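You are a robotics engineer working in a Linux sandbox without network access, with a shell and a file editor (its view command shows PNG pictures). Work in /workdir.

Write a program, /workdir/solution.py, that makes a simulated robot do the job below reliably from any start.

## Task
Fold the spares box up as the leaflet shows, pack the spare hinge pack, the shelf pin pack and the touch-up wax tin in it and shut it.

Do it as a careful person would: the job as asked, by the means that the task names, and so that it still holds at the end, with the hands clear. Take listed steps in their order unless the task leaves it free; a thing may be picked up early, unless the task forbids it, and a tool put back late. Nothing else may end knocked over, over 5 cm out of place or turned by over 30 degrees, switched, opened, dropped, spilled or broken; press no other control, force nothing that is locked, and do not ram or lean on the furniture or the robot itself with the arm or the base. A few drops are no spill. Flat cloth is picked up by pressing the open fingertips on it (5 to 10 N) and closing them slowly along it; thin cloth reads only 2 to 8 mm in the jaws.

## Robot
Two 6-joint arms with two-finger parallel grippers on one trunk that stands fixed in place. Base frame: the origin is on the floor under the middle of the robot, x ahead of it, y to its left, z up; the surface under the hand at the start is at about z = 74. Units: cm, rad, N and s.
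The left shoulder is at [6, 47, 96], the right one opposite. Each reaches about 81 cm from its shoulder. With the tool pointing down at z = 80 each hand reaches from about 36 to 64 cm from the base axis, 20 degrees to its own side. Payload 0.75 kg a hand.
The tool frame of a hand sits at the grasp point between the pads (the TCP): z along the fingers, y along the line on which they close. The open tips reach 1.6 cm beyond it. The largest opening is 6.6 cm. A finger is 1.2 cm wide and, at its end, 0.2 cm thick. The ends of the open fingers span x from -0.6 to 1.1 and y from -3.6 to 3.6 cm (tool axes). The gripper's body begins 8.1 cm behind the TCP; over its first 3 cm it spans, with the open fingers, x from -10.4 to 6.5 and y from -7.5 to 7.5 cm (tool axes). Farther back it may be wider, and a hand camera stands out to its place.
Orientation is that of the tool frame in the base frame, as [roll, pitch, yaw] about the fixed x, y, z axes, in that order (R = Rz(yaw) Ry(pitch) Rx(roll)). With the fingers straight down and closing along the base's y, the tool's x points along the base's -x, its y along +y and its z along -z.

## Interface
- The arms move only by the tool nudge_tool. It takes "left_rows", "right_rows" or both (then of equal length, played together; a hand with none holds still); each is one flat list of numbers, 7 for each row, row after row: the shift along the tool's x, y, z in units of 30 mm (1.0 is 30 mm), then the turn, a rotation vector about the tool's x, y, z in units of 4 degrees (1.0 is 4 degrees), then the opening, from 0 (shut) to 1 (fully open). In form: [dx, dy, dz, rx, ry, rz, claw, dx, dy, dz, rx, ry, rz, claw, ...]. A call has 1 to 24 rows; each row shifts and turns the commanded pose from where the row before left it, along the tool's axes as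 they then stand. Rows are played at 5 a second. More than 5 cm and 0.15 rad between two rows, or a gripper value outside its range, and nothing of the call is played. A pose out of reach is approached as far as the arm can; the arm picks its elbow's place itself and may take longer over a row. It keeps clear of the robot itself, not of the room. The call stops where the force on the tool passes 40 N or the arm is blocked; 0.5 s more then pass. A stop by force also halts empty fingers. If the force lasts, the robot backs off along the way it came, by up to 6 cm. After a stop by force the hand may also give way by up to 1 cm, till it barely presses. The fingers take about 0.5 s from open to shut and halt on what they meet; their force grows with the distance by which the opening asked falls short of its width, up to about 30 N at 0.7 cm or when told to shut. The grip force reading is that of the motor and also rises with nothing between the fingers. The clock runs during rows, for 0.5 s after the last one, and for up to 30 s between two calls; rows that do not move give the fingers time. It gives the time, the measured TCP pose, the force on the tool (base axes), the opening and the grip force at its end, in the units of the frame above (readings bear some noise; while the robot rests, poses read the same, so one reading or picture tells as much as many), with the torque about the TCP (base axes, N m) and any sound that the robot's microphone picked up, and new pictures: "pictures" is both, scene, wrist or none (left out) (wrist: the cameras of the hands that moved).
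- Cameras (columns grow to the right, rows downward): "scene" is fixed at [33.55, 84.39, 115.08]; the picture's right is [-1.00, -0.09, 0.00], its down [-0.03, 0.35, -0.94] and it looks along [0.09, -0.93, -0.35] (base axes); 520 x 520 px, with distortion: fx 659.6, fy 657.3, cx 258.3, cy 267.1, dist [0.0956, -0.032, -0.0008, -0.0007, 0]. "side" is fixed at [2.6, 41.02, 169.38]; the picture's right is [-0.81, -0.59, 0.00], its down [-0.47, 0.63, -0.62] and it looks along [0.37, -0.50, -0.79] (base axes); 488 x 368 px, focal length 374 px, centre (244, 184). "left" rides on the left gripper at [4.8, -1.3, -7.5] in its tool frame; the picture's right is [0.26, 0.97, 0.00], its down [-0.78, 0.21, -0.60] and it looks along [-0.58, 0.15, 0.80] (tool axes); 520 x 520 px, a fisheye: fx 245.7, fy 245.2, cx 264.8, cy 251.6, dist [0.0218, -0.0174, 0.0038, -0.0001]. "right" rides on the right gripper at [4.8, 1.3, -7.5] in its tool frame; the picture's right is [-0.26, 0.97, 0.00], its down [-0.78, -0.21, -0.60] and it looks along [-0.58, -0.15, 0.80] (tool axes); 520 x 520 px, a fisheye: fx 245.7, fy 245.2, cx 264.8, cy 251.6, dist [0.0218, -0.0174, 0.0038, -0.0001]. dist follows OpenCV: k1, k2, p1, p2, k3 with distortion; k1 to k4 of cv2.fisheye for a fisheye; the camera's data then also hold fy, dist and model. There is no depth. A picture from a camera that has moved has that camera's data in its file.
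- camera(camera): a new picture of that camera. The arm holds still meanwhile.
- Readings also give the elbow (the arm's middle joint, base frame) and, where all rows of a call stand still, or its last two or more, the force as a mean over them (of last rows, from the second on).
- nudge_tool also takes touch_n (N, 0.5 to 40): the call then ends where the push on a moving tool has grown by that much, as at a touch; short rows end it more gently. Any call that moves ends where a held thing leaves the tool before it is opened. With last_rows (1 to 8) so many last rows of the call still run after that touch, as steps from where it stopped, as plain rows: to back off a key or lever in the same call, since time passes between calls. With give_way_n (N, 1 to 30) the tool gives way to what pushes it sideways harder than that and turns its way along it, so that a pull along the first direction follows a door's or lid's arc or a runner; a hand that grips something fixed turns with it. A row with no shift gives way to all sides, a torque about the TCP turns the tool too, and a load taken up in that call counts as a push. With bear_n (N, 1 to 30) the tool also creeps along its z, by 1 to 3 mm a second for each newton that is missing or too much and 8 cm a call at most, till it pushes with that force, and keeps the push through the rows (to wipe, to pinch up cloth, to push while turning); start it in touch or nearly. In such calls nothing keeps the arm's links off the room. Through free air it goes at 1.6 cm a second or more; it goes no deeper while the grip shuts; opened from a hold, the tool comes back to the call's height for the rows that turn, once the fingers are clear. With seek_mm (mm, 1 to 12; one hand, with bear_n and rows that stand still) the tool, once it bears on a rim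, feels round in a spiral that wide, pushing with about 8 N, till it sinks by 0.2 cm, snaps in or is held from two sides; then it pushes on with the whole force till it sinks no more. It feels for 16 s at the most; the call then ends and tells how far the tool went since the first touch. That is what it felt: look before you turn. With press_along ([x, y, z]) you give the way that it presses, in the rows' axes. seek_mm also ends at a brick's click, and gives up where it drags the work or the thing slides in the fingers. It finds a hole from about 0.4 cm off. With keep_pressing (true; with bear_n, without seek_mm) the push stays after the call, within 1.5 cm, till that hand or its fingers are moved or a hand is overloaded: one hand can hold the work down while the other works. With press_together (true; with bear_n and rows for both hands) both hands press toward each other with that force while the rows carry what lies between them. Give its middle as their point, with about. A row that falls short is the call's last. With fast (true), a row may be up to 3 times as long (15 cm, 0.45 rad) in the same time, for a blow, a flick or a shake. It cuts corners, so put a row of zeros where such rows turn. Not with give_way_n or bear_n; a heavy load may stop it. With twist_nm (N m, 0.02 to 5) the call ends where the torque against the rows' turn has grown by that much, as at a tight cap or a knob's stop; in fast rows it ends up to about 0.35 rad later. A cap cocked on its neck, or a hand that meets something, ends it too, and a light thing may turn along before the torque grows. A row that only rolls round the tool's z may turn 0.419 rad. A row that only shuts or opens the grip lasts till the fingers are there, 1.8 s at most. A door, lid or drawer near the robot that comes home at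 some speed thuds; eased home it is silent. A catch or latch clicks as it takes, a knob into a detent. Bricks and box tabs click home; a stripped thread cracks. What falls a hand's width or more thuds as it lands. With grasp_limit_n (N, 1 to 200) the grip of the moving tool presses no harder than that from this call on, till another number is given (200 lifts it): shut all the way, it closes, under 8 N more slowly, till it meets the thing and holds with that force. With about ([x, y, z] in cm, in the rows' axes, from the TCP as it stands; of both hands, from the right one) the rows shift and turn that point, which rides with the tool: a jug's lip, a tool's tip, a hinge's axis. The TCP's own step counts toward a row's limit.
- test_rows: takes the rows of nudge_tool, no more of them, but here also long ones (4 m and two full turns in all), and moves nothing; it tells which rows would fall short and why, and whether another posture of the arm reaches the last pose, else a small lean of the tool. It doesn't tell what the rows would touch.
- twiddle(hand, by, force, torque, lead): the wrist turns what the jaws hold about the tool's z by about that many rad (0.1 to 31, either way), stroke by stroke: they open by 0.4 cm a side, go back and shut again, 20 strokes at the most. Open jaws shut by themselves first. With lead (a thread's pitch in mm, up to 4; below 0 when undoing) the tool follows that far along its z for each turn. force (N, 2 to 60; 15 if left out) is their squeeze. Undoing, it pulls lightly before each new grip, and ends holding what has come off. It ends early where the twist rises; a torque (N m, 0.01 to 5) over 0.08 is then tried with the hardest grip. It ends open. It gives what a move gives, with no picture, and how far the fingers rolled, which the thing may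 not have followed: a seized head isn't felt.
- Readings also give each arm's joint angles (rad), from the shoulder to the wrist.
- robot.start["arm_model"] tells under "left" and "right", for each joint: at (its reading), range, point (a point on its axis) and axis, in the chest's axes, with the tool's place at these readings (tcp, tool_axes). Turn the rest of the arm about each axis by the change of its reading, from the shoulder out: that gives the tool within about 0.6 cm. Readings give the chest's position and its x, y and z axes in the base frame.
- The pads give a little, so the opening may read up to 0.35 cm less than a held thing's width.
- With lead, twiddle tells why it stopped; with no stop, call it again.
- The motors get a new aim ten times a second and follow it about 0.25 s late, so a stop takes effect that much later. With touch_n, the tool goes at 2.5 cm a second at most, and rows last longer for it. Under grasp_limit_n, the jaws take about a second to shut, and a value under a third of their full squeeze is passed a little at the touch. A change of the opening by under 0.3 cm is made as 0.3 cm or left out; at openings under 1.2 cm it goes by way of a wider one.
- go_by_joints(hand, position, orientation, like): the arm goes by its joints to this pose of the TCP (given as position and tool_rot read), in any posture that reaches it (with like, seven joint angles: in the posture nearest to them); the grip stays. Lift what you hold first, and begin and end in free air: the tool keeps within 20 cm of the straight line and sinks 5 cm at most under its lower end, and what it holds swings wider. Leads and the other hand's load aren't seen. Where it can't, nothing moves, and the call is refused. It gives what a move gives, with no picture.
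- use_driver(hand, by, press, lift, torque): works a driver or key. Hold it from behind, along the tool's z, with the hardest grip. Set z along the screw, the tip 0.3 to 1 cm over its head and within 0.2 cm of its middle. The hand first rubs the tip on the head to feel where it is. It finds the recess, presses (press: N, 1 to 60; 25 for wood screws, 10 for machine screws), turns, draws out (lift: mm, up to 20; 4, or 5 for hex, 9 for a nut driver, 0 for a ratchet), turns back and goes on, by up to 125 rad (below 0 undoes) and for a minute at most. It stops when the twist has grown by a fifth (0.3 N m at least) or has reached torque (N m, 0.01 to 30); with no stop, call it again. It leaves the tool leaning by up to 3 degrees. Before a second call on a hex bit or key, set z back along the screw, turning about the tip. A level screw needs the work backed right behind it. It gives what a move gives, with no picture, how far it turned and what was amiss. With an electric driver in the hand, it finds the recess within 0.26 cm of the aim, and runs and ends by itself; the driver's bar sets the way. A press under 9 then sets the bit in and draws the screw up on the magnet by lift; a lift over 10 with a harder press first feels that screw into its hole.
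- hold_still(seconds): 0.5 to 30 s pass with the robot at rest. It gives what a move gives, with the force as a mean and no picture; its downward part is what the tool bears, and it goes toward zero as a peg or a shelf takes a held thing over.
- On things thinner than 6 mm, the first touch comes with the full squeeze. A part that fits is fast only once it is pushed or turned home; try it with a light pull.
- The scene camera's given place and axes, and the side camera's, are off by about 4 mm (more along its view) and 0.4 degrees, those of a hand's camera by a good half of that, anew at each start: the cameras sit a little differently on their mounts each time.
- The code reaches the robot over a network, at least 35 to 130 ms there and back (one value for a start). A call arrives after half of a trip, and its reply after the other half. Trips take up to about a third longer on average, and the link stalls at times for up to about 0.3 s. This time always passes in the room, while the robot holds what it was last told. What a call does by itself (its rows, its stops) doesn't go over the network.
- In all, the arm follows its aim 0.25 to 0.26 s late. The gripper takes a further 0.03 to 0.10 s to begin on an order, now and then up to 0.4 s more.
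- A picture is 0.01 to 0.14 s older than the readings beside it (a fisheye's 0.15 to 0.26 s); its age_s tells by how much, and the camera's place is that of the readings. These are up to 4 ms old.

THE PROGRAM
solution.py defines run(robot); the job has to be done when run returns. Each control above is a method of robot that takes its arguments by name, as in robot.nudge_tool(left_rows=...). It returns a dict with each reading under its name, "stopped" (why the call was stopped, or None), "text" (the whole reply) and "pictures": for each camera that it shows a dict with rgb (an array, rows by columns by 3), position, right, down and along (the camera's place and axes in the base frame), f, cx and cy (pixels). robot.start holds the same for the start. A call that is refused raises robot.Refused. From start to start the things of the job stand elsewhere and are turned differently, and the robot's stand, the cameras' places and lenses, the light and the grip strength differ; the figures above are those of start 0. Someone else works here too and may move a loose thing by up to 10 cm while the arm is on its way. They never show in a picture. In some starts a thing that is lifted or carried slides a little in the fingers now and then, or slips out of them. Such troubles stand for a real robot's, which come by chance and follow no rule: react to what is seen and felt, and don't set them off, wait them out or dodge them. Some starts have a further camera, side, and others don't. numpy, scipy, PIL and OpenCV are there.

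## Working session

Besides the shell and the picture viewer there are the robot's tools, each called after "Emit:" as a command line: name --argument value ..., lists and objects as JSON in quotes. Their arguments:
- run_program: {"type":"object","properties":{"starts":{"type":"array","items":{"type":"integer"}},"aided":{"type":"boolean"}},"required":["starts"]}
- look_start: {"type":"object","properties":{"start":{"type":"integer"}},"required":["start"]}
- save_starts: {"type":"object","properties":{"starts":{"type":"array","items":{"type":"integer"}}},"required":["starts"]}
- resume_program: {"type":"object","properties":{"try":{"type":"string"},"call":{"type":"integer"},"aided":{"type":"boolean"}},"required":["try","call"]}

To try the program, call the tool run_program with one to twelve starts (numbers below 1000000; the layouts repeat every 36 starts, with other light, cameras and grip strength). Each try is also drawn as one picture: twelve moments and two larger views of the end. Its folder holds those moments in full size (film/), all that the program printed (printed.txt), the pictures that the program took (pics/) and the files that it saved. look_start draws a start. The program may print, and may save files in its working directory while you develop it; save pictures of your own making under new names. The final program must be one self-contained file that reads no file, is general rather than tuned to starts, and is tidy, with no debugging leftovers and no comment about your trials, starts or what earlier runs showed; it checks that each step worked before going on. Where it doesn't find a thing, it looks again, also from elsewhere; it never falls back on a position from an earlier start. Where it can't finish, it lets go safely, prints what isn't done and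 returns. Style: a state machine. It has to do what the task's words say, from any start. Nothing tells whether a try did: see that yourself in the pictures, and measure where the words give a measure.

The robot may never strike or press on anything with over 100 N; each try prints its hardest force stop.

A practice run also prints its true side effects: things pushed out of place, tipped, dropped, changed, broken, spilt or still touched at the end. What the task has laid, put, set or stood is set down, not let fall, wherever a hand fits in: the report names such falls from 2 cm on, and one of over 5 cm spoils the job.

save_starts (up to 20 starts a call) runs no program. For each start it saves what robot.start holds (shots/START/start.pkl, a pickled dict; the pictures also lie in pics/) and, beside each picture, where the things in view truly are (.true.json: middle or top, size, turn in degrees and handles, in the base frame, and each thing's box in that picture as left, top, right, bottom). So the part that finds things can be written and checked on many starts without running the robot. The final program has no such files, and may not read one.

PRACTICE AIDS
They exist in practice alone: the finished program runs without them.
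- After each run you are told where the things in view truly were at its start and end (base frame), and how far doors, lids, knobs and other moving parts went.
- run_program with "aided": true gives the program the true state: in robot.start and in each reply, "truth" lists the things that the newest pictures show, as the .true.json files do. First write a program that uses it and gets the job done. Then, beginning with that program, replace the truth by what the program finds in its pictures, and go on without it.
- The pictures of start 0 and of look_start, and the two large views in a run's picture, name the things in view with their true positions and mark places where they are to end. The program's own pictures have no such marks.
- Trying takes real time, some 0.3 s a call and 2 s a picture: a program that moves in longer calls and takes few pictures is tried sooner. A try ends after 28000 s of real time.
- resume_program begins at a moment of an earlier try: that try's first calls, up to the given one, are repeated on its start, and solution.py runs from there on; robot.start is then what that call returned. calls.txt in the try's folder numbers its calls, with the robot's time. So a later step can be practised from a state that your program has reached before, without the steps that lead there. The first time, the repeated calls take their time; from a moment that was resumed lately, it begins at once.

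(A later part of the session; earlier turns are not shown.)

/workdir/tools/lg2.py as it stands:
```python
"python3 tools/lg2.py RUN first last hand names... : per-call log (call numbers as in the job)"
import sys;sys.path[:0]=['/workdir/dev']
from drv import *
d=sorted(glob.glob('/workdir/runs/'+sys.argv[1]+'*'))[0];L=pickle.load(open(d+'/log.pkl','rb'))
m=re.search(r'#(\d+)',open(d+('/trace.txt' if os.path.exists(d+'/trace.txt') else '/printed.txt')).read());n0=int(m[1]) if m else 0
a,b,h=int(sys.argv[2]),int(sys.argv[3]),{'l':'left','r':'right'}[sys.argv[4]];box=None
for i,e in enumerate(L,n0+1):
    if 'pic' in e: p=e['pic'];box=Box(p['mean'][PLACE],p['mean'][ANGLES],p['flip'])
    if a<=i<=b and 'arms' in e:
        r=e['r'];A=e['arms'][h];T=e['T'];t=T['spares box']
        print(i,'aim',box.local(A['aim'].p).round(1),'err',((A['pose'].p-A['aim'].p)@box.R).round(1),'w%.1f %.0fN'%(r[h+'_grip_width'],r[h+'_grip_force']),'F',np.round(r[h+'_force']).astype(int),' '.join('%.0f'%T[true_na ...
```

View /workdir/v/a.png

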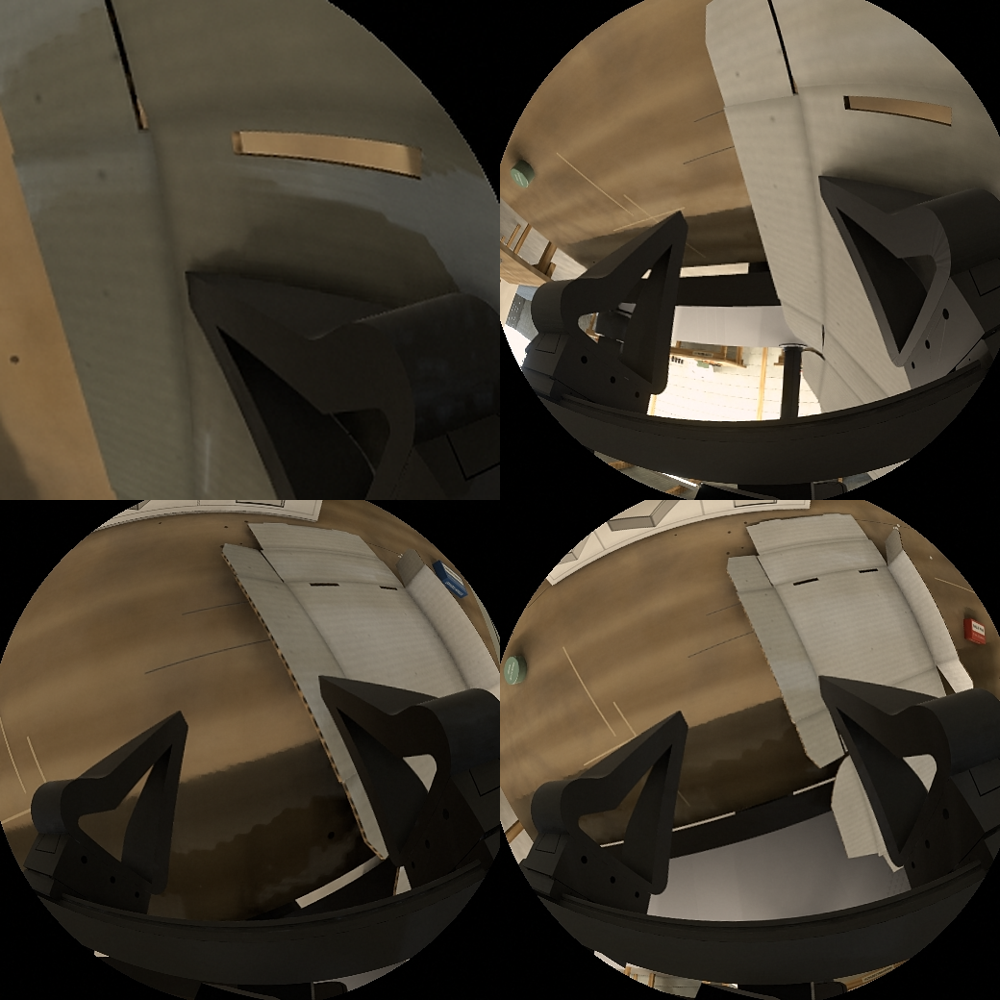

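```bash
cd /workdir && cat tools/prises.py; for r in runs/071_* runs/072_* runs/073_* runs/075_*; do echo "$r"; python3 tools/prises.py $(basename $r) | cut -c1-110; done | head -120
```

```text
"python3 tools/prises.py RUN... : one line for each prise"
import sys;sys.path[:0]=['/workdir/dev']
from drv import *
for d in sorted(sum((glob.glob('/workdir/runs/'+a+'*') for a in sys.argv[1:]),[])):
    L=pickle.load(open(d+'/log.pkl','rb'));lines=open(d+'/trace.txt').read().split('\n');n0=int(re.search(r'#(\d+)','\n'.join(lines))[1])
    for k,l in enumerate(lines):
        m=re.match(r'#(\d+) prise (.) (.*)',l)
        if not m: continue
        a,h,name=int(m[1]),{'l':'left','r':'right'}[m[2]],m[3].strip();flip=[e['pic']['flip'] for e in L if 'pic' in e][-1];tn=true_name(name,flip)
        seq=[e for e in L[a-n0:a-n0+32] if 'arms' in e]
        j=next((i for i,e in enumerate(seq) if e['arms'][h]['load'][2]<-25),None)
        if j is None or j+4>=len(seq): print(d[14:],l,'?');continue
        ang=lambda e:'%.0f'%e['T'][tn]['now'] if tn in e['T'] else '-'
        c0,c1=np.array(seq[j-2]['T']['spares box']['centre'][:2]),np.array(seq[j+4]['T']['spares box']['centre'][:2])
        print(d[14:].replace('_start','/'),a,h[0],short(name),'|',' | '.join('%s w%.1f %.0fN z%.1f Fz%.0f'%(ang(e),e['r'][h+'_grip_width'],e['r'][h+'_grip_force'],e['arms'][h]['pose'].p[2]-TABLE,e['r'][h+'_force'][2]) for e in seq[j-1:j+2]),'->',ang(seq[j+4]),'drift %.1f'%np.linalg.norm(c1-c0))
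runs/071_start12
071/12 80 r fs | 0 w6.6 0N z0.4 Fz-4 | 4 w6.3 10N z0.4 Fz14 | 9 w0.9 0N z0.8 Fz11 -> 9 drift 0.2
071/12 93 r fs | 9 w6.6 0N z0.3 Fz-5 | 13 w6.2 9N z0.3 Fz14 | 59 w4.9 9N z2.4 Fz25 -> 25 drift 0.8
071/12 151 r ns | 0 w6.5 1N z0.2 Fz6 | 5 w6.1 10N z0.4 Fz21 | 20 w0.0 0N z0.8 Fz-2 -> 20 drift 0.3
071/12 170 r ns | 20 w6.6 0N z0.2 Fz4 | 26 w5.9 9N z0.4 Fz17 | 76 w4.5 9N z2.1 Fz20 -> 36 drift 0.8
071/12 215 r in | -0 w6.6 0N z0.3 Fz15 | 2 w5.9 10N z0.4 Fz25 | 49 w5.1 9N z2.4 Fz26 -> 21 drift 0.7
071/12 232 r in | 21 w6.6 0N z0.3 Fz11 | 24 w5.7 9N z0.4 Fz18 | 79 w4.3 9N z2.1 Fz22 -> 38 drift 1.0
071/12 452 l flap | 0 w6.6 0N z0.3 Fz13 | 6 w6.1 10N z0.4 Fz20 | 56 w4.1 10N z2.1 Fz20 -> 22 drift 1.4
071/12 496 l fW | 0 w6.6 0N z0.3 Fz-5 | 6 w6.3 10N z0.4 Fz10 | 14 w0.0 3N z0.3 Fz7 -> 14 drift 0.6
071/12 514 l fW | 14 w6.6 0N z0.4 Fz-4 | 19 w6.3 10N z0.4 Fz12 | 68 w3.9 9N z2.1 Fz16 -> 32 drift 0.7
071/12 562 l nW | 0 w6.6 1N z0.2 Fz11 | 5 w5.8 8N z0.3 Fz19 | 26 w1.0 0N z1.2 Fz-2 -> 26 drift 0.2
071/12 612 l flap | 19 w6.6 0N z0.3 Fz18 | 24 w5.7 8N z0.4 Fz22 | 86 w3.9 8N z2.0 Fz21 -> 42 drift 1.4
runs/071_start21
071/21 90 r ns | 0 w6.5 4N z0.3 Fz14 | 4 w5.8 10N z0.3 Fz21 | 20 w1.2 0N z1.1 Fz-1 -> 20 drift 0.1
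071/21 111 r ns | 20 w6.6 1N z0.3 Fz14 | 25 w5.6 8N z0.4 Fz23 | 84 w4.7 7N z2.3 Fz24 -> 40 drift 0.7
071/21 171 r fs | 0 w6.6 0N z0.4 Fz-4 | 5 w6.2 8N z0.4 Fz13 | 54 w5.0 3N z2.4 Fz17 -> 24 drift 0.7
071/21 228 r in | -0 w6.6 0N z0.4 Fz15 | 2 w5.9 8N z0.4 Fz21 | 49 w5.5 8N z2.5 Fz26 -> 22 drift 0.8
071/21 544 l flap | 0 w6.4 1N z0.4 Fz11 | 4 w5.6 7N z0.4 Fz23 | 0 w0.0 0N z0.7 Fz4 -> 0 drift 0.7
071/21 561 l flap | 0 w6.6 1N z0.3 Fz13 | 4 w5.7 8N z0.4 Fz24 | 1 w1.2 0N z0.9 Fz9 -> 1 drift 0.8
071/21 577 l flap | 1 w6.6 0N z0.4 Fz13 | 4 w5.8 10N z0.4 Fz24 | 0 w1.3 0N z1.0 Fz9 -> 0 drift 0.8
071/21 593 l flap | 0 w6.6 0N z0.3 Fz8 | 6 w5.7 8N z0.3 Fz24 | 55 w4.1 5N z2.1 Fz23 -> 22 drift 0.9
071/21 664 l fW | 0 w6.5 0N z0.4 Fz-4 | 6 w6.2 8N z0.4 Fz13 | 65 w4.7 6N z2.3 Fz16 -> 23 drift 0.8
071/21 730 l nW | 0 w6.6 0N z0.3 Fz13 | 5 w5.7 8N z0.3 Fz20 | 55 w4.1 9N z2.1 Fz23 -> 20 drift 0.8
071/21 750 l nW | 20 w6.6 0N z0.3 Fz11 | 24 w5.6 6N z0.3 Fz15 | 86 w4.0 5N z2.0 Fz20 -> 42 drift 0.9
071/21 792 l flap | 21 w6.6 2N z0.4 Fz11 | 26 w5.5 2N z0.3 Fz21 | 99 w3.6 4N z1.8 Fz18 -> 50 drift 0.7
runs/071_start25
071/25 77 r fs | 0 w6.6 0N z0.3 Fz-4 | 5 w6.4 8N z0.4 Fz11 | 13 w3.0 0N z1.6 Fz17 -> 13 drift 0.1
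071/25 90 r fs | 13 w6.6 0N z0.4 Fz-4 | 18 w6.4 9N z0.5 Fz11 | 66 w4.8 6N z2.3 Fz16 -> 31 drift 1.0
071/25 149 r ns | 0 w6.6 0N z0.3 Fz13 | 4 w5.8 10N z0.3 Fz22 | 54 w5.0 8N z2.4 Fz25 -> 21 drift 0.4
071/25 165 r ns | 21 w6.6 2N z0.4 Fz11 | 26 w5.7 8N z0.4 Fz19 | 80 w4.5 8N z2.2 Fz22 -> 38 drift 0.6
071/25 213 r in | -0 w6.6 0N z0.3 Fz15 | 2 w6.0 9N z0.3 Fz24 | 50 w5.2 8N z2.5 Fz24 -> 21 drift 0.3
071/25 450 l flap | 0 w6.6 0N z0.4 Fz15 | 6 w6.3 9N z0.4 Fz25 | 67 w4.7 4N z2.3 Fz19 -> 24 drift 1.6
071/25 497 l fW | 0 w6.6 1N z0.4 Fz-5 | 6 w6.3 9N z0.4 Fz13 | 63 w4.7 5N z2.3 Fz16 -> 22 drift 0.6
071/25 516 l fW | 22 w6.6 0N z0.4 Fz-4 | 29 w6.1 8N z0.4 Fz12 | 110 w3.3 0N z1.7 Fz15 -> 57 drift 0.3
071/25 575 l nW | 1 w6.6 0N z0.3 Fz18 | 6 w5.8 8N z0.4 Fz21 | 66 w4.7 5N z2.3 Fz25 -> 23 drift 0.9
071/25 633 l flap | 18 w6.6 1N z0.4 Fz5 | 24 w6.2 7N z0.4 Fz24 | 102 w3.8 2N z2.0 Fz14 -> 51 drift 1.2
runs/071_start32
071/32 204 r fs | -0 w6.6 0N z0.2 Fz-6 | 5 w6.5 10N z0.3 Fz10 | 11 w2.2 0N z1.2 Fz11 -> 11 drift 0.4
071/32 218 r fs | 11 w6.6 0N z0.3 Fz-4 | 17 w6.5 9N z0.3 Fz11 | 66 w4.8 10N z2.3 Fz20 -> 31 drift 0.9
071/32 297 r ns | 0 w6.6 0N z0.3 Fz8 | 5 w5.8 9N z0.4 Fz21 | 54 w5.0 10N z2.4 Fz25 -> 20 drift 0.6
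071/32 315 r ns | 20 w6.6 0N z0.3 Fz10 | 25 w5.6 4N z0.3 Fz20 | 78 w4.4 10N z2.2 Fz23 -> 37 drift 0.4
071/32 363 r in | -0 w6.6 0N z0.3 Fz3 | 2 w6.5 8N z0.4 Fz20 | 39 w5.2 10N z2.5 Fz20 -> 16 drift 1.1
071/32 382 r in | 16 w6.6 0N z0.3 Fz5 | 19 w6.2 8N z0.4 Fz22 | 79 w4.5 8N z2.2 Fz20 -> 38 drift 1.2
runs/072_start10
072/10 121 r ns | 0 w6.6 0N z0.2 Fz20 | 4 w5.8 9N z0.3 Fz22 | 57 w5.0 8N z2.4 Fz27 -> 21 drift 0.6
072/10 137 r ns | 21 w6.6 0N z0.2 Fz22 | 23 w5.6 7N z0.2 Fz22 | 81 w4.7 6N z2.2 Fz27 -> 38 drift 0.7
072/10 195 r fs | 0 w6.5 1N z0.4 Fz-2 | 5 w6.1 9N z0.3 Fz13 | 53 w5.0 9N z2.3 Fz18 -> 18 drift 0.9
072/10 214 r fs | 18 w6.6 0N z0.3 Fz-3 | 23 w6.0 9N z0.4 Fz15 | 69 w4.7 8N z2.2 Fz21 -> 32 drift 0.8
072/10 261 r in | -0 w6.6 1N z0.3 Fz16 | 2 w6.0 9N z0.3 Fz21 | 52 w5.5 9N z2.5 Fz25 -> 23 drift 0.9
072/10 485 l flap | 0 w6.6 0N z0.3 Fz24 | 5 w5.9 9N z0.4 Fz25 | 68 w4.8 6N z2.4 Fz26 -> 23 drift 1.3
072/10 528 l fW | 0 w6.6 0N z0.4 Fz-4 | 6 w6.1 8N z0.4 Fz14 | 66 w4.8 5N z2.3 Fz17 -> 23 drift 0.5
072/10 596 l nW | 0 w6.6 1N z0.3 Fz12 | 6 w6.2 7N z0.4 Fz22 | 71 w4.8 7N z2.4 Fz22 -> 24 drift 0.9
072/10 642 l flap | 16 w6.6 0N z0.5 Fz12 | 20 w5.8 10N z0.4 Fz23 | 85 w4.3 8N z2.2 Fz21 -> 38 drift 1.0
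runs/072_start14
runs/072_start20
072/20 118 l ns | 0 w6.5 1N z0.4 Fz9 | 5 w6.1 9N z0.4 Fz22 | 54 w4.9 6N z2.4 Fz20 -> 18 drift 0.9
072/20 136 l ns | 18 w6.6 0N z0.4 Fz8 | 23 w5.8 9N z0.4 Fz19 | 75 w4.5 8N z2.3 Fz24 -> 36 drift 0.4
072/20 196 l fs | 0 w6.5 0N z0.4 Fz-6 | 5 w6.4 8N z0.4 Fz10 | 9 w2.6 0N z1.5 Fz12 -> 9 drift 0.4
072/20 211 l fs | 9 w6.6 0N z0.3 Fz-4 | 15 w6.3 9N z0.4 Fz11 | 58 w4.9 8N z2.4 Fz21 -> 24 drift 1.0
072/20 258 l in | -0 w6.6 0N z0.3 Fz13 | 2 w5.6 7N z0.4 Fz19 | 12 w4.5 0N z2.0 Fz-2 -> 12 drift 0.6
072/20 282 l in | 12 w6.6 4N z0.3 Fz18 | 15 w5.6 1N z0.4 Fz22 | 67 w4.9 9N z2.4 Fz26 -> 31 drift 0.8
072/20 508 r flap | 0 w6.6 0N z0.4 Fz14 | 6 w5.8 8N z0.4 Fz24 | 55 w4.2 10N z2.1 Fz20 -> 22 drift 1.2
072/20 550 r fW | 0 w6.5 0N z0.4 Fz-4 | 6 w6.2 9N z0.4 Fz12 | 12 w0.0 1N z0.3 Fz5 -> 12 drift 0.6
072/20 569 r fW | 12 w6.6 0N z0.4 Fz-3 | 19 w6.2 9N z0.4 Fz12 | 81 w4.4 8N z2.2 Fz15 -> 34 drift 0.5
072/20 621 r nW | 0 w6.6 1N z0.3 Fz17 | 6 w6.1 9N z0.3 Fz27 | 71 w5.0 9N z2.3 Fz23 -> 24 drift 0.4
072/20 671 r flap | 20 w6.6 0N z0.8 Fz2 | 27 w6.3 9N z0.4 Fz16 | 98 w3.6 2N z2.0 Fz9 -> 48 drift 1.5
runs/072_start3
072/32 102 r fs | -0 w6.6 0N z0.3 Fz-6 | 5 w6.5 9N z0.3 Fz9 | 9 w1.9 0N z1.2 Fz8 -> 9 drift 0.2
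072/32 116 r fs | 9 w6.6 0N z0.3 Fz-5 | 14 w6.3 8N z0.3 Fz11 | 58 w4.9 9N z2.4 Fz23 -> 24 drift 0.7
072/32 175 r ns | 0 w6.6 0N z0.4 Fz10 | 5 w5.9 9N z0.3 Fz19 | 21 w0.8 1N z1.1 Fz1 -> 21 drift 0.4
072/32 192 r ns | 21 w6.6 0N z0.3 Fz9 | 26 w5.7 7N z0.4 Fz20 | 80 w4.5 9N z2.2 Fz22 -> 38 drift 0.6
072/32 238 r in | -0 w6.6 0N z0.2 Fz12 | 2 w6.0 9N z0.3 Fz20 | 49 w5.2 10N z2.4 Fz26 -> 22 drift 0.6
072/32 470 l flap | 0 w6.6 0N z0.4 Fz17 | 5 w6.1 8N z0.4 Fz28 | 69 w4.8 8N z2.4 Fz24 -> 24 drift 1.4
072/32 514 l fW | 0 w6.6 0N z0.5 Fz-4 | 6 w6.2 9N z0.4 Fz12 | 21 w1.6 0N z1.0 Fz15 -> 21 drift 0.9
072/32 535 l fW | 21 w6.6 0N z0.5 Fz-3 | 27 w5.8 9N z0.5 Fz13 | 77 w3.6 10N z2.0 Fz18 -> 38 drift 0.5
072/32 583 l nW | 0 w6.6 0N z0.3 Fz18 | 6 w5.9 9N z0.4 Fz24 | 69 w5.0 9N z2.3 Fz26 -> 24 drift 0.4
072/32 633 l flap | 17 w6.6 1N z0.4 Fz15 | 23 w5.7 10N z0.4 Fz23 | 92 w4.1 8N z2.1 Fz22 -> 46 drift 1.4
runs/072_start32
072/32 102 r fs | -0 w6.6 0N z0.3 Fz-6 | 5 w6.5 9N z0.3 Fz9 | 9 w1.9 0N z1.2 Fz8 -> 9 drift 0.2
072/32 116 r fs | 9 w6.6 0N z0.3 Fz-5 | 14 w6.3 8N z0.3 Fz11 | 58 w4.9 9N z2.4 Fz23 -> 24 drift 0.7
072/32 175 r ns | 0 w6.6 0N z0.4 Fz10 | 5 w5.9 9N z0.3 Fz19 | 21 w0.8 1N z1.1 Fz1 -> 21 drift 0.4
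072/32 192 r ns | 21 w6.6 0N z0.3 Fz9 | 26 w5.7 7N z0.4 Fz20 | 80 w4.5 9N z2.2 Fz22 -> 38 drift 0.6
072/32 238 r in | -0 w6.6 0N z0.2 Fz12 | 2 w6.0 9N z0.3 Fz20 | 49 w5.2 10N z2.4 Fz26 -> 22 drift 0.6
072/32 470 l flap | 0 w6.6 0N z0.4 Fz17 | 5 w6.1 8N z0.4 Fz28 | 69 w4.8 8N z2.4 Fz24 -> 24 drift 1.4
072/32 514 l fW | 0 w6.6 0N z0.5 Fz-4 | 6 w6.2 9N z0.4 Fz12 | 21 w1.6 0N z1.0 Fz15 -> 21 drift 0.9
072/32 535 l fW | 21 w6.6 0N z0.5 Fz-3 | 27 w5.8 9N z0.5 Fz13 | 77 w3.6 10N z2.0 Fz18 -> 38 drift 0.5
072/32 583 l nW | 0 w6.6 0N z0.3 Fz18 | 6 w5.9 9N z0.4 Fz24 | 69 w5.0 9N z2.3 Fz26 -> 24 drift 0.4
072/32 633 l flap | 17 w6.6 1N z0.4 Fz15 | 23 w5.7 10N z0.4 Fz23 | 92 w4.1 8N z2.1 Fz22 -> 46 drift 1.4
runs/072_start34
runs/073_start1
073/1 92 r fs | 0 w6.6 0N z0.4 Fz-2 | 5 w6.3 8N z0.4 Fz12 | 0 w1.1 0N z1.0 Fz10 -> 0 drift 0.4
073/1 107 r fs | 0 w6.6 0N z0.3 Fz-3 | 6 w6.3 10N z0.5 Fz13 | 13 w0.0 18N z0.4 Fz7 -> 13 drift 0.2
073/1 120 r fs | 13 w6.6 0N z0.4 Fz-4 | 19 w6.2 8N z0.4 Fz13 | 66 w4.8 9N z2.4 Fz22 -> 31 drift 0.9
073/1 209 r ns | 0 w6.6 1N z0.3 Fz17 | 5 w6.2 9N z0.3 Fz22 | 60 w5.3 5N z2.5 Fz22 -> 21 drift 0.9
073/1 226 r ns | 21 w6.6 2N z0.3 Fz18 | 25 w5.9 8N z0.4 Fz23 | 84 w4.6 8N z2.3 Fz21 -> 41 drift 0.8
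073/1 281 r in | -0 w6.6 0N z0.3 Fz10 | 2 w6.3 9N z0.3 Fz23 | 39 w5.2 9N z2.5 Fz23 -> 16 drift 0.8
073/1 299 r in | 16 w6.6 0N z0.3 Fz11 | 18 w5.8 8N z0.3 Fz22 | 67 w4.5 8N z2.1 Fz21 -> 31 drift 1.0
073/14 77 r fs | 0 w6.6 0N z0.3 Fz-4 | 5 w6.4 9N z0.4 Fz10 | 20 w1.6 0N z1.3 Fz-4 -> 20 drift 0.3
073/14 91 r fs | 20 w6.6 0N z0.9 Fz-6 | 26 w5.6 3N z0.4 Fz1 | 74 w4.5 9N z2.2 Fz16 -> 36 drift 1.3
073/14 152 r ns | 0 w6.6 0N z0.4 Fz23 | 5 w5.9 8N z0.4 Fz27 | 56 w5.0 3N z2.4 Fz14 -> 25 drift 0.2
073/14 212 r in | -0 w6.5 2N z0.3 Fz9 | 2 w6.2 9N z0.4 Fz20 | 44 w5.2 8N z2.5 Fz21 -> 18 drift 0.9
073/14 229 r in | 18 w6.6 0N z0.4 Fz2 | 22 w6.2 9N z0.4 Fz20 | 84 w4.2 3N z2.1 Fz15 -> 42 drift 1.7
073/14 519 l flap | 0 w6.6 0N z0.4 Fz20 | 6 w5.9 8N z0.4 Fz24 | 68 w4.7 5N z2.4 Fz24 -> 23 drift 1.4
073/14 579 l fW | 0 w6.6 0N z0.7 Fz-5 | 6 w6.3 9N z0.5 Fz6 | 3 w2.4 0N z1.4 Fz5 -> 3 drift 0.1
073/14 600 l fW | 3 w6.6 0N z0.4 Fz-4 | 9 w5.9 8N z0.4 Fz11 | 57 w4.1 6N z2.2 Fz15 -> 23 drift 0.6
073/14 658 l nW | 0 w6.6 0N z0.4 Fz18 | 6 w6.2 8N z0.4 Fz23 | 66 w4.7 5N z2.4 Fz21 -> 23 drift 1.1
073/14 724 l flap | 17 w6.6 0N z0.4 Fz12 | 20 w5.8 9N z0.4 Fz22 | 80 w4.2 8N z2.2 Fz21 -> 38 drift 0.4
runs/073_start14
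073/14 77 r fs | 0 w6.6 0N z0.3 Fz-4 | 5 w6.4 9N z0.4 Fz10 | 20 w1.6 0N z1.3 Fz-4 -> 20 drift 0.3
073/14 91 r fs | 20 w6.6 0N z0.9 Fz-6 | 26 w5.6 3N z0.4 Fz1 | 74 w4.5 9N z2.2 Fz16 -> 36 drift 1.3
073/14 152 r ns | 0 w6.6 0N z0.4 Fz23 | 5 w5.9 8N z0.4 Fz27 | 56 w5.0 3N z2.4 Fz14 -> 25 drift 0.2
073/14 212 r in | -0 w6.5 2N z0.3 Fz9 | 2 w6.2 9N z0.4 Fz20 | 44 w5.2 8N z2.5 Fz21 -> 18 drift 0.9
073/14 229 r in | 18 w6.6 0N z0.4 Fz2 | 22 w6.2 9N z0.4 Fz20 | 84 w4.2 3N z2.1 Fz15 -> 42 drift 1.7
073/14 519 l flap | 0 w6.6 0N z0.4 Fz20 | 6 w5.9 8N z0.4 Fz24 | 68 w4.7 5N z2.4 Fz24 -> 23 drift 1.4
073/14 579 l fW | 0 w6.6 0N z0.7 Fz-5 | 6 w6.3 9N z0.5 Fz6 | 3 w2.4 0N z1.4 Fz5 -> 3 drift 0.1
073/14 600 l fW | 3 w6.6 0N z0.4 Fz-4 | 9 w5.9 8N z0.4 Fz11 | 57 w4.1 6N z2.2 Fz15 -> 23 drift 0.6
073/14 658 l nW | 0 w6.6 0N z0.4 Fz18 | 6 w6.2 8N z0.4 Fz23 | 66 w4.7 5N z2.4 Fz21 -> 23 drift 1.1
073/14 724 l flap | 17 w6.6 0N z0.4 Fz12 | 20 w5.8 9N z0.4 Fz22 | 80 w4.2 8N z2.2 Fz21 -> 38 drift 0.4
runs/073_start22
073/22 90 r fs | 0 w6.4 0N z0.3 Fz-4 | 5 w6.3 8N z0.3 Fz10 | 2 w1.5 0N z1.0 Fz13 -> 2 drift 0.2
```

```bash
cd /workdir && for h in l r; do python3 tools/lg2.py 073_start31 818 862 $h "back wall" lid flap "near wing" "far wing" "near side" "far side" | cut -c1-170; echo; done; sed -n '/== tuck/,$p' runs/073_start3/trace.txt | cut -c1-150
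```

```text
818 aim [-0.2  9.1 14.1] err [ 0.1  0.  -0.2] w0.0 26N F [-6  8  2] 58 48 61 91 92 89 89 [36.0, -6.6] 8 
819 aim [-0.2 10.9  8.8] err [-0.   0.1 -0.1] w6.5 1N F [ 1 -2  4] 60 55 61 91 92 89 89 [36.0, -6.6] 8 
820 aim [-0.1  7.2  7.5] err [ 0.  -0.3  0.3] w6.5 0N F [-7  7  7] 83 57 61 90 92 89 89 [36.0, -6.6] 8 
821 aim [-0.1  7.2  7.5] err [ 0.1 -0.4  0.4] w6.5 0N F [-3  4  5] 84 55 61 90 92 89 89 [36.0, -6.6] 8 
822 aim [-0.1  7.2  7.5] err [ 0.1 -0.4  0.3] w6.5 0N F [-4  4  5] 84 55 61 90 92 89 89 [36.0, -6.6] 7 
823 aim [-0.1  7.2  7.5] err [ 0.1 -0.5  0.4] w6.5 0N F [-4  3  6] 84 55 61 90 92 89 89 [36.0, -6.6] 7 
824 aim [-0.1  6.3  6.3] err [ 0.3 -0.6  1.1] w6.4 0N F [-9 11 14] 90 53 61 90 92 89 89 [36.3, -7.1] 8 
825 aim [-0.1  6.3  6.3] err [ 0.3 -0.7  1.2] w6.4 0N F [-5  8 12] 90 53 61 90 92 89 89 [36.4, -7.2] 8 
826 aim [-0.1  6.3  6.3] err [ 0.4 -0.7  1.1] w6.4 0N F [-4  6 11] 90 53 61 90 92 89 89 [36.4, -7.3] 7 
827 aim [-0.1  6.3  6.3] err [ 0.4 -0.7  1.1] w6.4 0N F [-4  5 11] 90 53 61 90 92 89 89 [36.4, -7.3] 7 
828 aim [-0.1  6.3  6.3] err [ 0.4 -0.7  1.1] w6.4 0N F [-3  5 11] 90 53 61 90 92 89 89 [36.4, -7.3] 7 
830 aim [-0.   6.1  5.7] err [ 0.4 -0.7  1.6] w6.4 0N F [-8 11 17] 90 55 61 90 92 89 89 [36.4, -7.3] 7 
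831 aim [-0.   6.1  5.7] err [ 0.4 -0.8  1.7] w6.4 0N F [-7 10 17] 90 55 61 90 92 89 89 [36.5, -7.4] 7 
832 aim [-0.   6.1  5.7] err [ 0.4 -0.8  1.6] w6.4 0N F [-6  9 16] 90 55 61 90 92 89 89 [36.5, -7.4] 7 
834 aim [-0.5  6.6  5.3] err [ 0.5 -0.8  1.9] w6.4 0N F [-8 13 17] 90 58 61 90 92 89 89 [36.5, -7.5] 7 
835 aim [-0.5  6.6  5.3] err [ 0.5 -0.8  1.8] w6.4 0N F [-8 10 17] 90 58 61 90 92 89 89 [36.5, -7.5] 7 
836 aim [-0.5  6.6  5.3] err [ 0.5 -0.8  1.8] w6.4 0N F [-5  8 17] 90 59 61 90 92 89 89 [36.5, -7.5] 7 
838 aim [-0.6  6.8  5.3] err [ 0.6 -1.   1.8] w6.4 0N F [-2  6 15] 90 59 61 90 92 89 89 [36.6, -7.6] 7 
839 aim [-0.6  6.8  5.3] err [ 0.6 -1.   1.9] w6.4 0N F [-3  4 16] 90 59 61 90 92 89 89 [36.6, -7.6] 7 
840 aim [-0.6  6.8  5.3] err [ 0.5 -1.   1.8] w6.4 0N F [-2  4 14] 90 59 61 90 92 89 89 [36.6, -7.7] 7 
841 aim [-0.6  6.8  5.3] err [ 0.5 -0.4  0.5] w6.5 0N F [-3  5  5] 86 76 65 90 92 89 89 [36.8, -7.3] 8 
842 aim [-0.6  6.5  3.6] err [ 0.5 -0.3  0.8] w6.5 0N F [-6 10 12] 91 87 26 90 92 89 89 [36.7, -7.3] 8 
843 aim [-0.6  6.5  3.6] err [ 0.5 -0.4  0.9] w6.5 0N F [-6  8 11] 91 87 26 90 92 89 89 [36.8, -7.3] 8 
844 aim [-0.6  6.5  3.6] err [ 0.5 -0.5  0.9] w6.5 0N F [-4  8 10] 91 87 26 90 92 89 89 [36.8, -7.3] 8 
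845 aim [-0.6  6.5  3.6] err [ 0.5 -0.5  0.9] w6.5 0N F [-5  8 11] 91 87 26 90 92 89 89 [36.8, -7.3] 8 
847 aim [-0.7  6.6  2.8] err [ 0.6 -0.8  1.6] w6.5 0N F [-4  9 17] 91 87 25 90 92 89 89 [36.9, -7.6] 8 
848 aim [-0.7  6.6  2.8] err [ 0.6 -0.8  1.7] w6.5 0N F [-3  8 16] 91 87 24 90 92 89 89 [36.9, -7.7] 8 
849 aim [-0.7  6.6  2.8] err [ 0.6 -0.8  1.7] w6.5 0N F [-2  7 17] 91 87 24 90 92 89 89 [36.9, -7.7] 8 
850 aim [-0.7  6.6  2.8] err [ 0.6 -0.8  1.7] w6.5 1N F [-3  7 16] 91 87 24 90 92 89 89 [36.9, -7.7] 8 
851 aim [-0.7  6.6  2.8] err [ 0.6 -0.8  1.5] w6.5 0N F [-2  5 15] 90 88 8 90 92 89 89 [36.9, -7.7] 8 
852 aim [-0.7  6.6  2.8] err [ 0.6 -0.8  1.4] w6.5 0N F [-3  5 14] 90 90 -24 90 92 89 89 [36.9, -7.7] 8 
853 aim [-0.7  6.6  2.8] err [ 0.7 -0.8  1.4] w6.5 0N F [-3  6 14] 89 91 -39 90 92 89 89 [36.9, -7.7] 8 
854 aim [-0.7  6.6  2.8] err [ 0.6 -0.7  1.3] w6.5 1N F [-2  5 12] 88 94 -53 90 92 89 89 [37.0, -7.8] 8 
855 aim [-0.7  6.6  2.8] err [ 0.6 -0.7  1.3] w6.5 1N F [-2  5 13] 88 94 -50 90 92 90 90 [37.0, -7.8] 8 
856 aim [-0.7  7.4  3.8] err [ 0.1 -0.4  0.6] w6.5 2N F [  8 -12  -3] 88 92 -9 90 92 90 90 [36.6, -7.2] 8 
857 aim [-0.7  7.4 12.8] err [ 0.1  0.1 -0.1] w6.5 0N F [ 0  0 -6] 84 67 -6 90 92 90 90 [36.5, -7.2] 8 
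858 aim [-0.7  7.4 12.8] err [ 0.2 -0.1  0.5] w6.5 0N F [ 2 -3 -4] 84 66 -6 90 92 90 90 [36.5, -7.2] 8 
859 aim [ 0.4 47.2 22. ] err [-0.1  0.   0.2] w6.5 0N F [ 9 -2  1] 84 66 -6 90 92 90 90 [36.5, -7.2] 8 
860 aim [ 0.4 47.2 22. ] err [-0.1  0.   0.1] w6.5 0N F [ 8 -2  0] 84 56 2 90 91 90 90 [36.6, -7.2] 8 
861 aim [ 0.4 47.2 22. ] err [-0.1  0.   0.1] w6.5 0N F [ 7 -3  0] 84 56 2 90 91 90 90 [36.6, -7.2] 8 

818 aim [ 0.  -8.8  5.9] err [-0.2 -0.3 -0.6] w0.0 26N F [4 1 7] 58 48 61 91 92 89 89 [36.0, -6.6] 8 
819 aim [ 0.  -8.8  5.9] err [-0.2 -0.3 -0.5] w0.0 25N F [4 1 7] 60 55 61 91 92 89 89 [36.0, -6.6] 8 
820 aim [ 0.  -8.8  5.9] err [-0.2 -0.3 -0.5] w0.0 26N F [-1 -1  7] 83 57 61 90 92 89 89 [36.0, -6.6] 8 
821 aim [ 0.  -8.8  5.9] err [-0.2 -0.3 -0.5] w0.0 26N F [ 0 -2  8] 84 55 61 90 92 89 89 [36.0, -6.6] 8 
822 aim [ 0.  -8.8  5.9] err [-0.2 -0.4 -0.6] w0.0 26N F [-1 -2  1] 84 55 61 90 92 89 89 [36.0, -6.6] 7 
823 aim [  0. -15.   9.] err [-0.  -0.1 -0. ] w0.0 26N F [ 8  4 -7] 84 55 61 90 92 89 89 [36.0, -6.6] 7 
824 aim [  0. -15.   9.] err [-0.  -0.1  0.1] w0.0 25N F [ 7  3 -6] 90 53 61 90 92 89 89 [36.3, -7.1] 8 
825 aim [-4.3 -8.4 14.9] err [ 0.1 -0.1  0.1] w3.2 0N F [ 7  8 -2] 90 53 61 90 92 89 89 [36.4, -7.2] 8 
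826 aim [-8.7 -1.6 18.6] err [ 0.  -0.1  0.3] w6.5 0N F [ 4 10 -1] 90 53 61 90 92 89 89 [36.4, -7.3] 7 
827 aim [-8.9 -1.3 18.8] err [-0.   0.   0.2] w6.5 0N F [ 4  7 -4] 90 53 61 90 92 89 89 [36.4, -7.3] 7 
828 aim [-8.9 -1.3 18.8] err [-0.  -0.   0.2] w6.5 0N F [ 3  7 -4] 90 53 61 90 92 89 89 [36.4, -7.3] 7 
830 aim [-8.8 -1.3 18.8] err [-0.  -0.   0.2] w6.5 0N F [ 2  5 -3] 90 55 61 90 92 89 89 [36.4, -7.3] 7 
831 aim [-8.4 -1.8 18.8] err [ 0.  -0.2  0.3] w6.5 0N F [ 2  9 -2] 90 55 61 90 92 89 89 [36.5, -7.4] 7 
832 aim [-8.4 -1.8 18.8] err [ 0.  -0.2  0.3] w6.5 0N F [ 3  9 -2] 90 55 61 90 92 89 89 [36.5, -7.4] 7 
834 aim [-8.8 -1.3 18.8] err [ 0.  -0.1  0.3] w6.5 0N F [ 2  7 -2] 90 58 61 90 92 89 89 [36.5, -7.5] 7 
835 aim [-8.7 -1.5 18.9] err [-0.1 -0.1  0.2] w6.5 0N F [ 4  8 -4] 90 58 61 90 92 89 89 [36.5, -7.5] 7 
836 aim [-8.7 -1.5 18.9] err [-0.1 -0.1  0.2] w6.5 0N F [ 3  7 -4] 90 59 61 90 92 89 89 [36.5, -7.5] 7 
838 aim [-4.4 -9.2 15. ] err [ 0.1  0.  -0. ] w3.3 0N F [-6 -6  0] 90 59 61 90 92 89 89 [36.6, -7.6] 7 
839 aim [  0.  -17.1  11. ] err [-0.  -0.2 -0.2] w0.0 26N F [1 0 3] 90 59 61 90 92 89 89 [36.6, -7.6] 7 
840 aim [ 0.  -9.  13.2] err [0.2 0.  0.4] w0.0 26N F [-4 -2 -2] 90 59 61 90 92 89 89 [36.6, -7.7] 7 
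841 aim [ 0.  -6.9  9.9] err [ 0.4 -0.5  0.1] w0.0 26N F [-6 -9  4] 86 76 65 90 92 89 89 [36.8, -7.3] 8 
842 aim [ 0.  -7.8  6.3] err [-0.2  0.3  0.2] w0.0 26N F [1 1 6] 91 87 26 90 92 89 89 [36.7, -7.3] 8 
843 aim [  0.  -14.8   8.8] err [ 0.  -0.   0.1] w0.0 26N F [ 8  3 -7] 91 87 26 90 92 89 89 [36.8, -7.3] 8 
844 aim [ -2.5 -11.6  12.1] err [-0. -0.  0.] w6.6 0N F [ 9  4 -4] 91 87 26 90 92 89 89 [36.8, -7.3] 8 
845 aim [ -2.5 -11.6  12.1] err [ 0.  -0.   0.1] w6.6 0N F [ 8  3 -4] 91 87 26 90 92 89 89 [36.8, -7.3] 8 
847 aim [ -2.5 -11.5  12.1] err [-0.1 -0.1  0. ] w6.6 0N F [ 7  3 -5] 91 87 25 90 92 89 89 [36.9, -7.6] 8 
848 aim [ 0.3 -5.8 14.3] err [ 0.1 -0.   0.1] w0.0 26N F [-8 -6  0] 91 87 24 90 92 89 89 [36.9, -7.7] 8 
849 aim [ 0.3 -5.8 14.3] err [ 0.1 -0.   0. ] w0.0 26N F [-7 -5  0] 91 87 24 90 92 89 89 [36.9, -7.7] 8 
850 aim [ 0.3 -5.8  9.3] err [-0.1 -0.1 -0.1] w0.0 26N F [2 1 4] 91 87 24 90 92 89 89 [36.9, -7.7] 8 
851 aim [ 0.3 -5.8  5.8] err [0.  0.1 0.4] w0.0 26N F [-2 -3 13] 90 88 8 90 92 89 89 [36.9, -7.7] 8 
852 aim [ 0.3 -5.8  5.8] err [0.1 0.2 0.2] w0.0 26N F [-1 -3 13] 90 90 -24 90 92 89 89 [36.9, -7.7] 8 
853 aim [ 0.3 -5.8  5.8] err [0.1 0.1 0. ] w0.0 26N F [-2 -2 14] 89 91 -39 90 92 89 89 [36.9, -7.7] 8 
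854 aim [ 0.3 -5.8  5.8] err [ 0.1  0.3 -0.3] w0.0 26N F [0 0 8] 88 94 -53 90 92 89 89 [37.0, -7.8] 8 
855 aim [ 0.3 -5.8 14.3] err [0.2 0.  0.1] w0.0 26N F [ 0  1 -7] 88 94 -50 90 92 90 90 [37.0, -7.8] 8 
856 aim [ 0.3 -5.8 14.3] err [ 0.1 -0.   0.1] w0.0 26N F [ 0  1 -6] 88 92 -9 90 92 90 90 [36.6, -7.2] 8 
857 aim [ 0.3 -5.8 14.3] err [0.2 0.  0.2] w0.0 26N F [ 2  1 -6] 84 67 -6 90 92 90 90 [36.5, -7.2] 8 
858 aim [ 0.3 -5.8 14.3] err [0.3 0.1 0.5] w0.0 25N F [ 3  2 -4] 84 66 -6 90 92 90 90 [36.5, -7.2] 8 
859 aim [ 0.3 -5.8 14.3] err [0.3 0.1 0.5] w0.0 26N F [ 3  3 -3] 84 66 -6 90 92 90 90 [36.5, -7.2] 8 
860 aim [ -2.1 -11.7  11.4] err [0.1 0.  0. ] w6.6 0N F [ 9  4 -5] 84 56 2 90 91 90 90 [36.6, -7.2] 8 
861 aim [ -2.1 -11.7  11.4] err [0. 0. 0.] w6.6 0N F [ 9  2 -6] 84 56 2 90 91 90 90 [36.6, -7.2] 8 

== tuck #846 t=1786 fw=90/90 top=75/83 in=100/96 bw=1/86 lid=26/53 flap=67/66 ns=89/89? nW=92/90 nfe=90/90 nbe=90/89 fs=89/89? fW=97/95 ffe=90/90? fbe
#854   look r 2p q0.80 lid=53/51 flap=66/66 @39.0,-4.4,-1 e0.3,0.1,0
#858   look r 1p q0.83 lid=56/54 flap=66/66 @39.1,-4.4,-1 e0.3,0.2,-0
#862   look r 1p q0.85 lid=59/58 flap=66/66 @39.1,-4.5,-1 e0.2,0.2,-0
#868 FAULT stopped in row 15 (left hand): the force on the tool passed its limit at 40 N (the readings are from after the stop); the commanded pose is
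== recover #868 t=1838 fw=90/90 top=75/83 in=100/96 bw=90/90 lid=59/66 flap=66/104 ns=89/89? nW=91/90? nfe=90/90 nbe=90/91 fs=89/89? fW=97/95 ffe=90/9
#880   look l 1p q0.67  @39.3,-4.8,-2 e0.3,0.1,-1
== lift_lid #880 t=1862 fw=90/90 top=75/83 in=100/96 bw=47/49 lid=42/40 flap=66/68 ns=89/89 nW=91/90 nfe=90/90 nbe=90/86 fs=91/89? fW=97/95 ffe=90/90?
== shut #880 t=1862 fw=90/90 top=75/83 in=100/96 bw=47/49 lid=42/40 flap=66/68 ns=89/89 nW=91/90 nfe=90/90 nbe=90/86 fs=91/89? fW=97/95 ffe=90/90? fbe
#880 press r
#889 bring_lid_over l
== tuck #901 t=1936 fw=90/90 top=75/83 in=100/96 bw=48/84 lid=41/56 flap=67/68 ns=89/89? nW=90/90 nfe=90/90 nbe=90/89 fs=90/89? fW=96/95 ffe=90/90? fb
#907   look r 1p q0.86 lid=54/53 flap=67/68 @39.7,-5.3,-2 e0.3,0.2,0
#911   look r 1p q0.83 lid=56/55 flap=67/68 @39.7,-5.4,-2 e0.2,0.2,0
#915   look r 1p q0.86 lid=59/58 flap=67/68 @39.8,-5.4,-2 e0.3,0.3,0
#926   look r 1p q0.82 lid=70/66 @40.0,-6.3,-2 e0.2,-0.2,0
#933   look r 2p q0.77 lid=57/61 flap=68/68 @39.8,-5.6,-1 e0.4,0.2,-0
#937   look r 1p q0.86 lid=67/72 flap=68/68 @39.8,-5.3,-1 e0.4,0.5,-0
#941   look r 1p q0.88 lid=64/66 flap=68/68 @39.7,-5.4,-1 e0.3,0.4,0
#951   look r 1p q0.85 lid=81/82 @39.8,-5.3,-1 e0.3,0.3,0
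== check #961 t=2098 fw=87/90 top=74/84 in=100/96 bw=88/88 lid=4/94 flap=88/86 ns=89/90? nW=90/90? nfe=90/90 nbe=90/90 fs=90/90? fW=96/95 ffe=90/90 fb
#966   look r 1p q0.87 lid=92/94 @40.0,-5.3,-1 e0.5,0.3,0
END fw=88/90 top=74/84 in=100/96 bw=89/88 lid=92/94 flap=88/86 ns=89/90 nW=90/90 nfe=90/90 nbe=90/90 fs=92/90? fW=96/95? ffe=90/90 fbe=90/90? @40.0,-5
```

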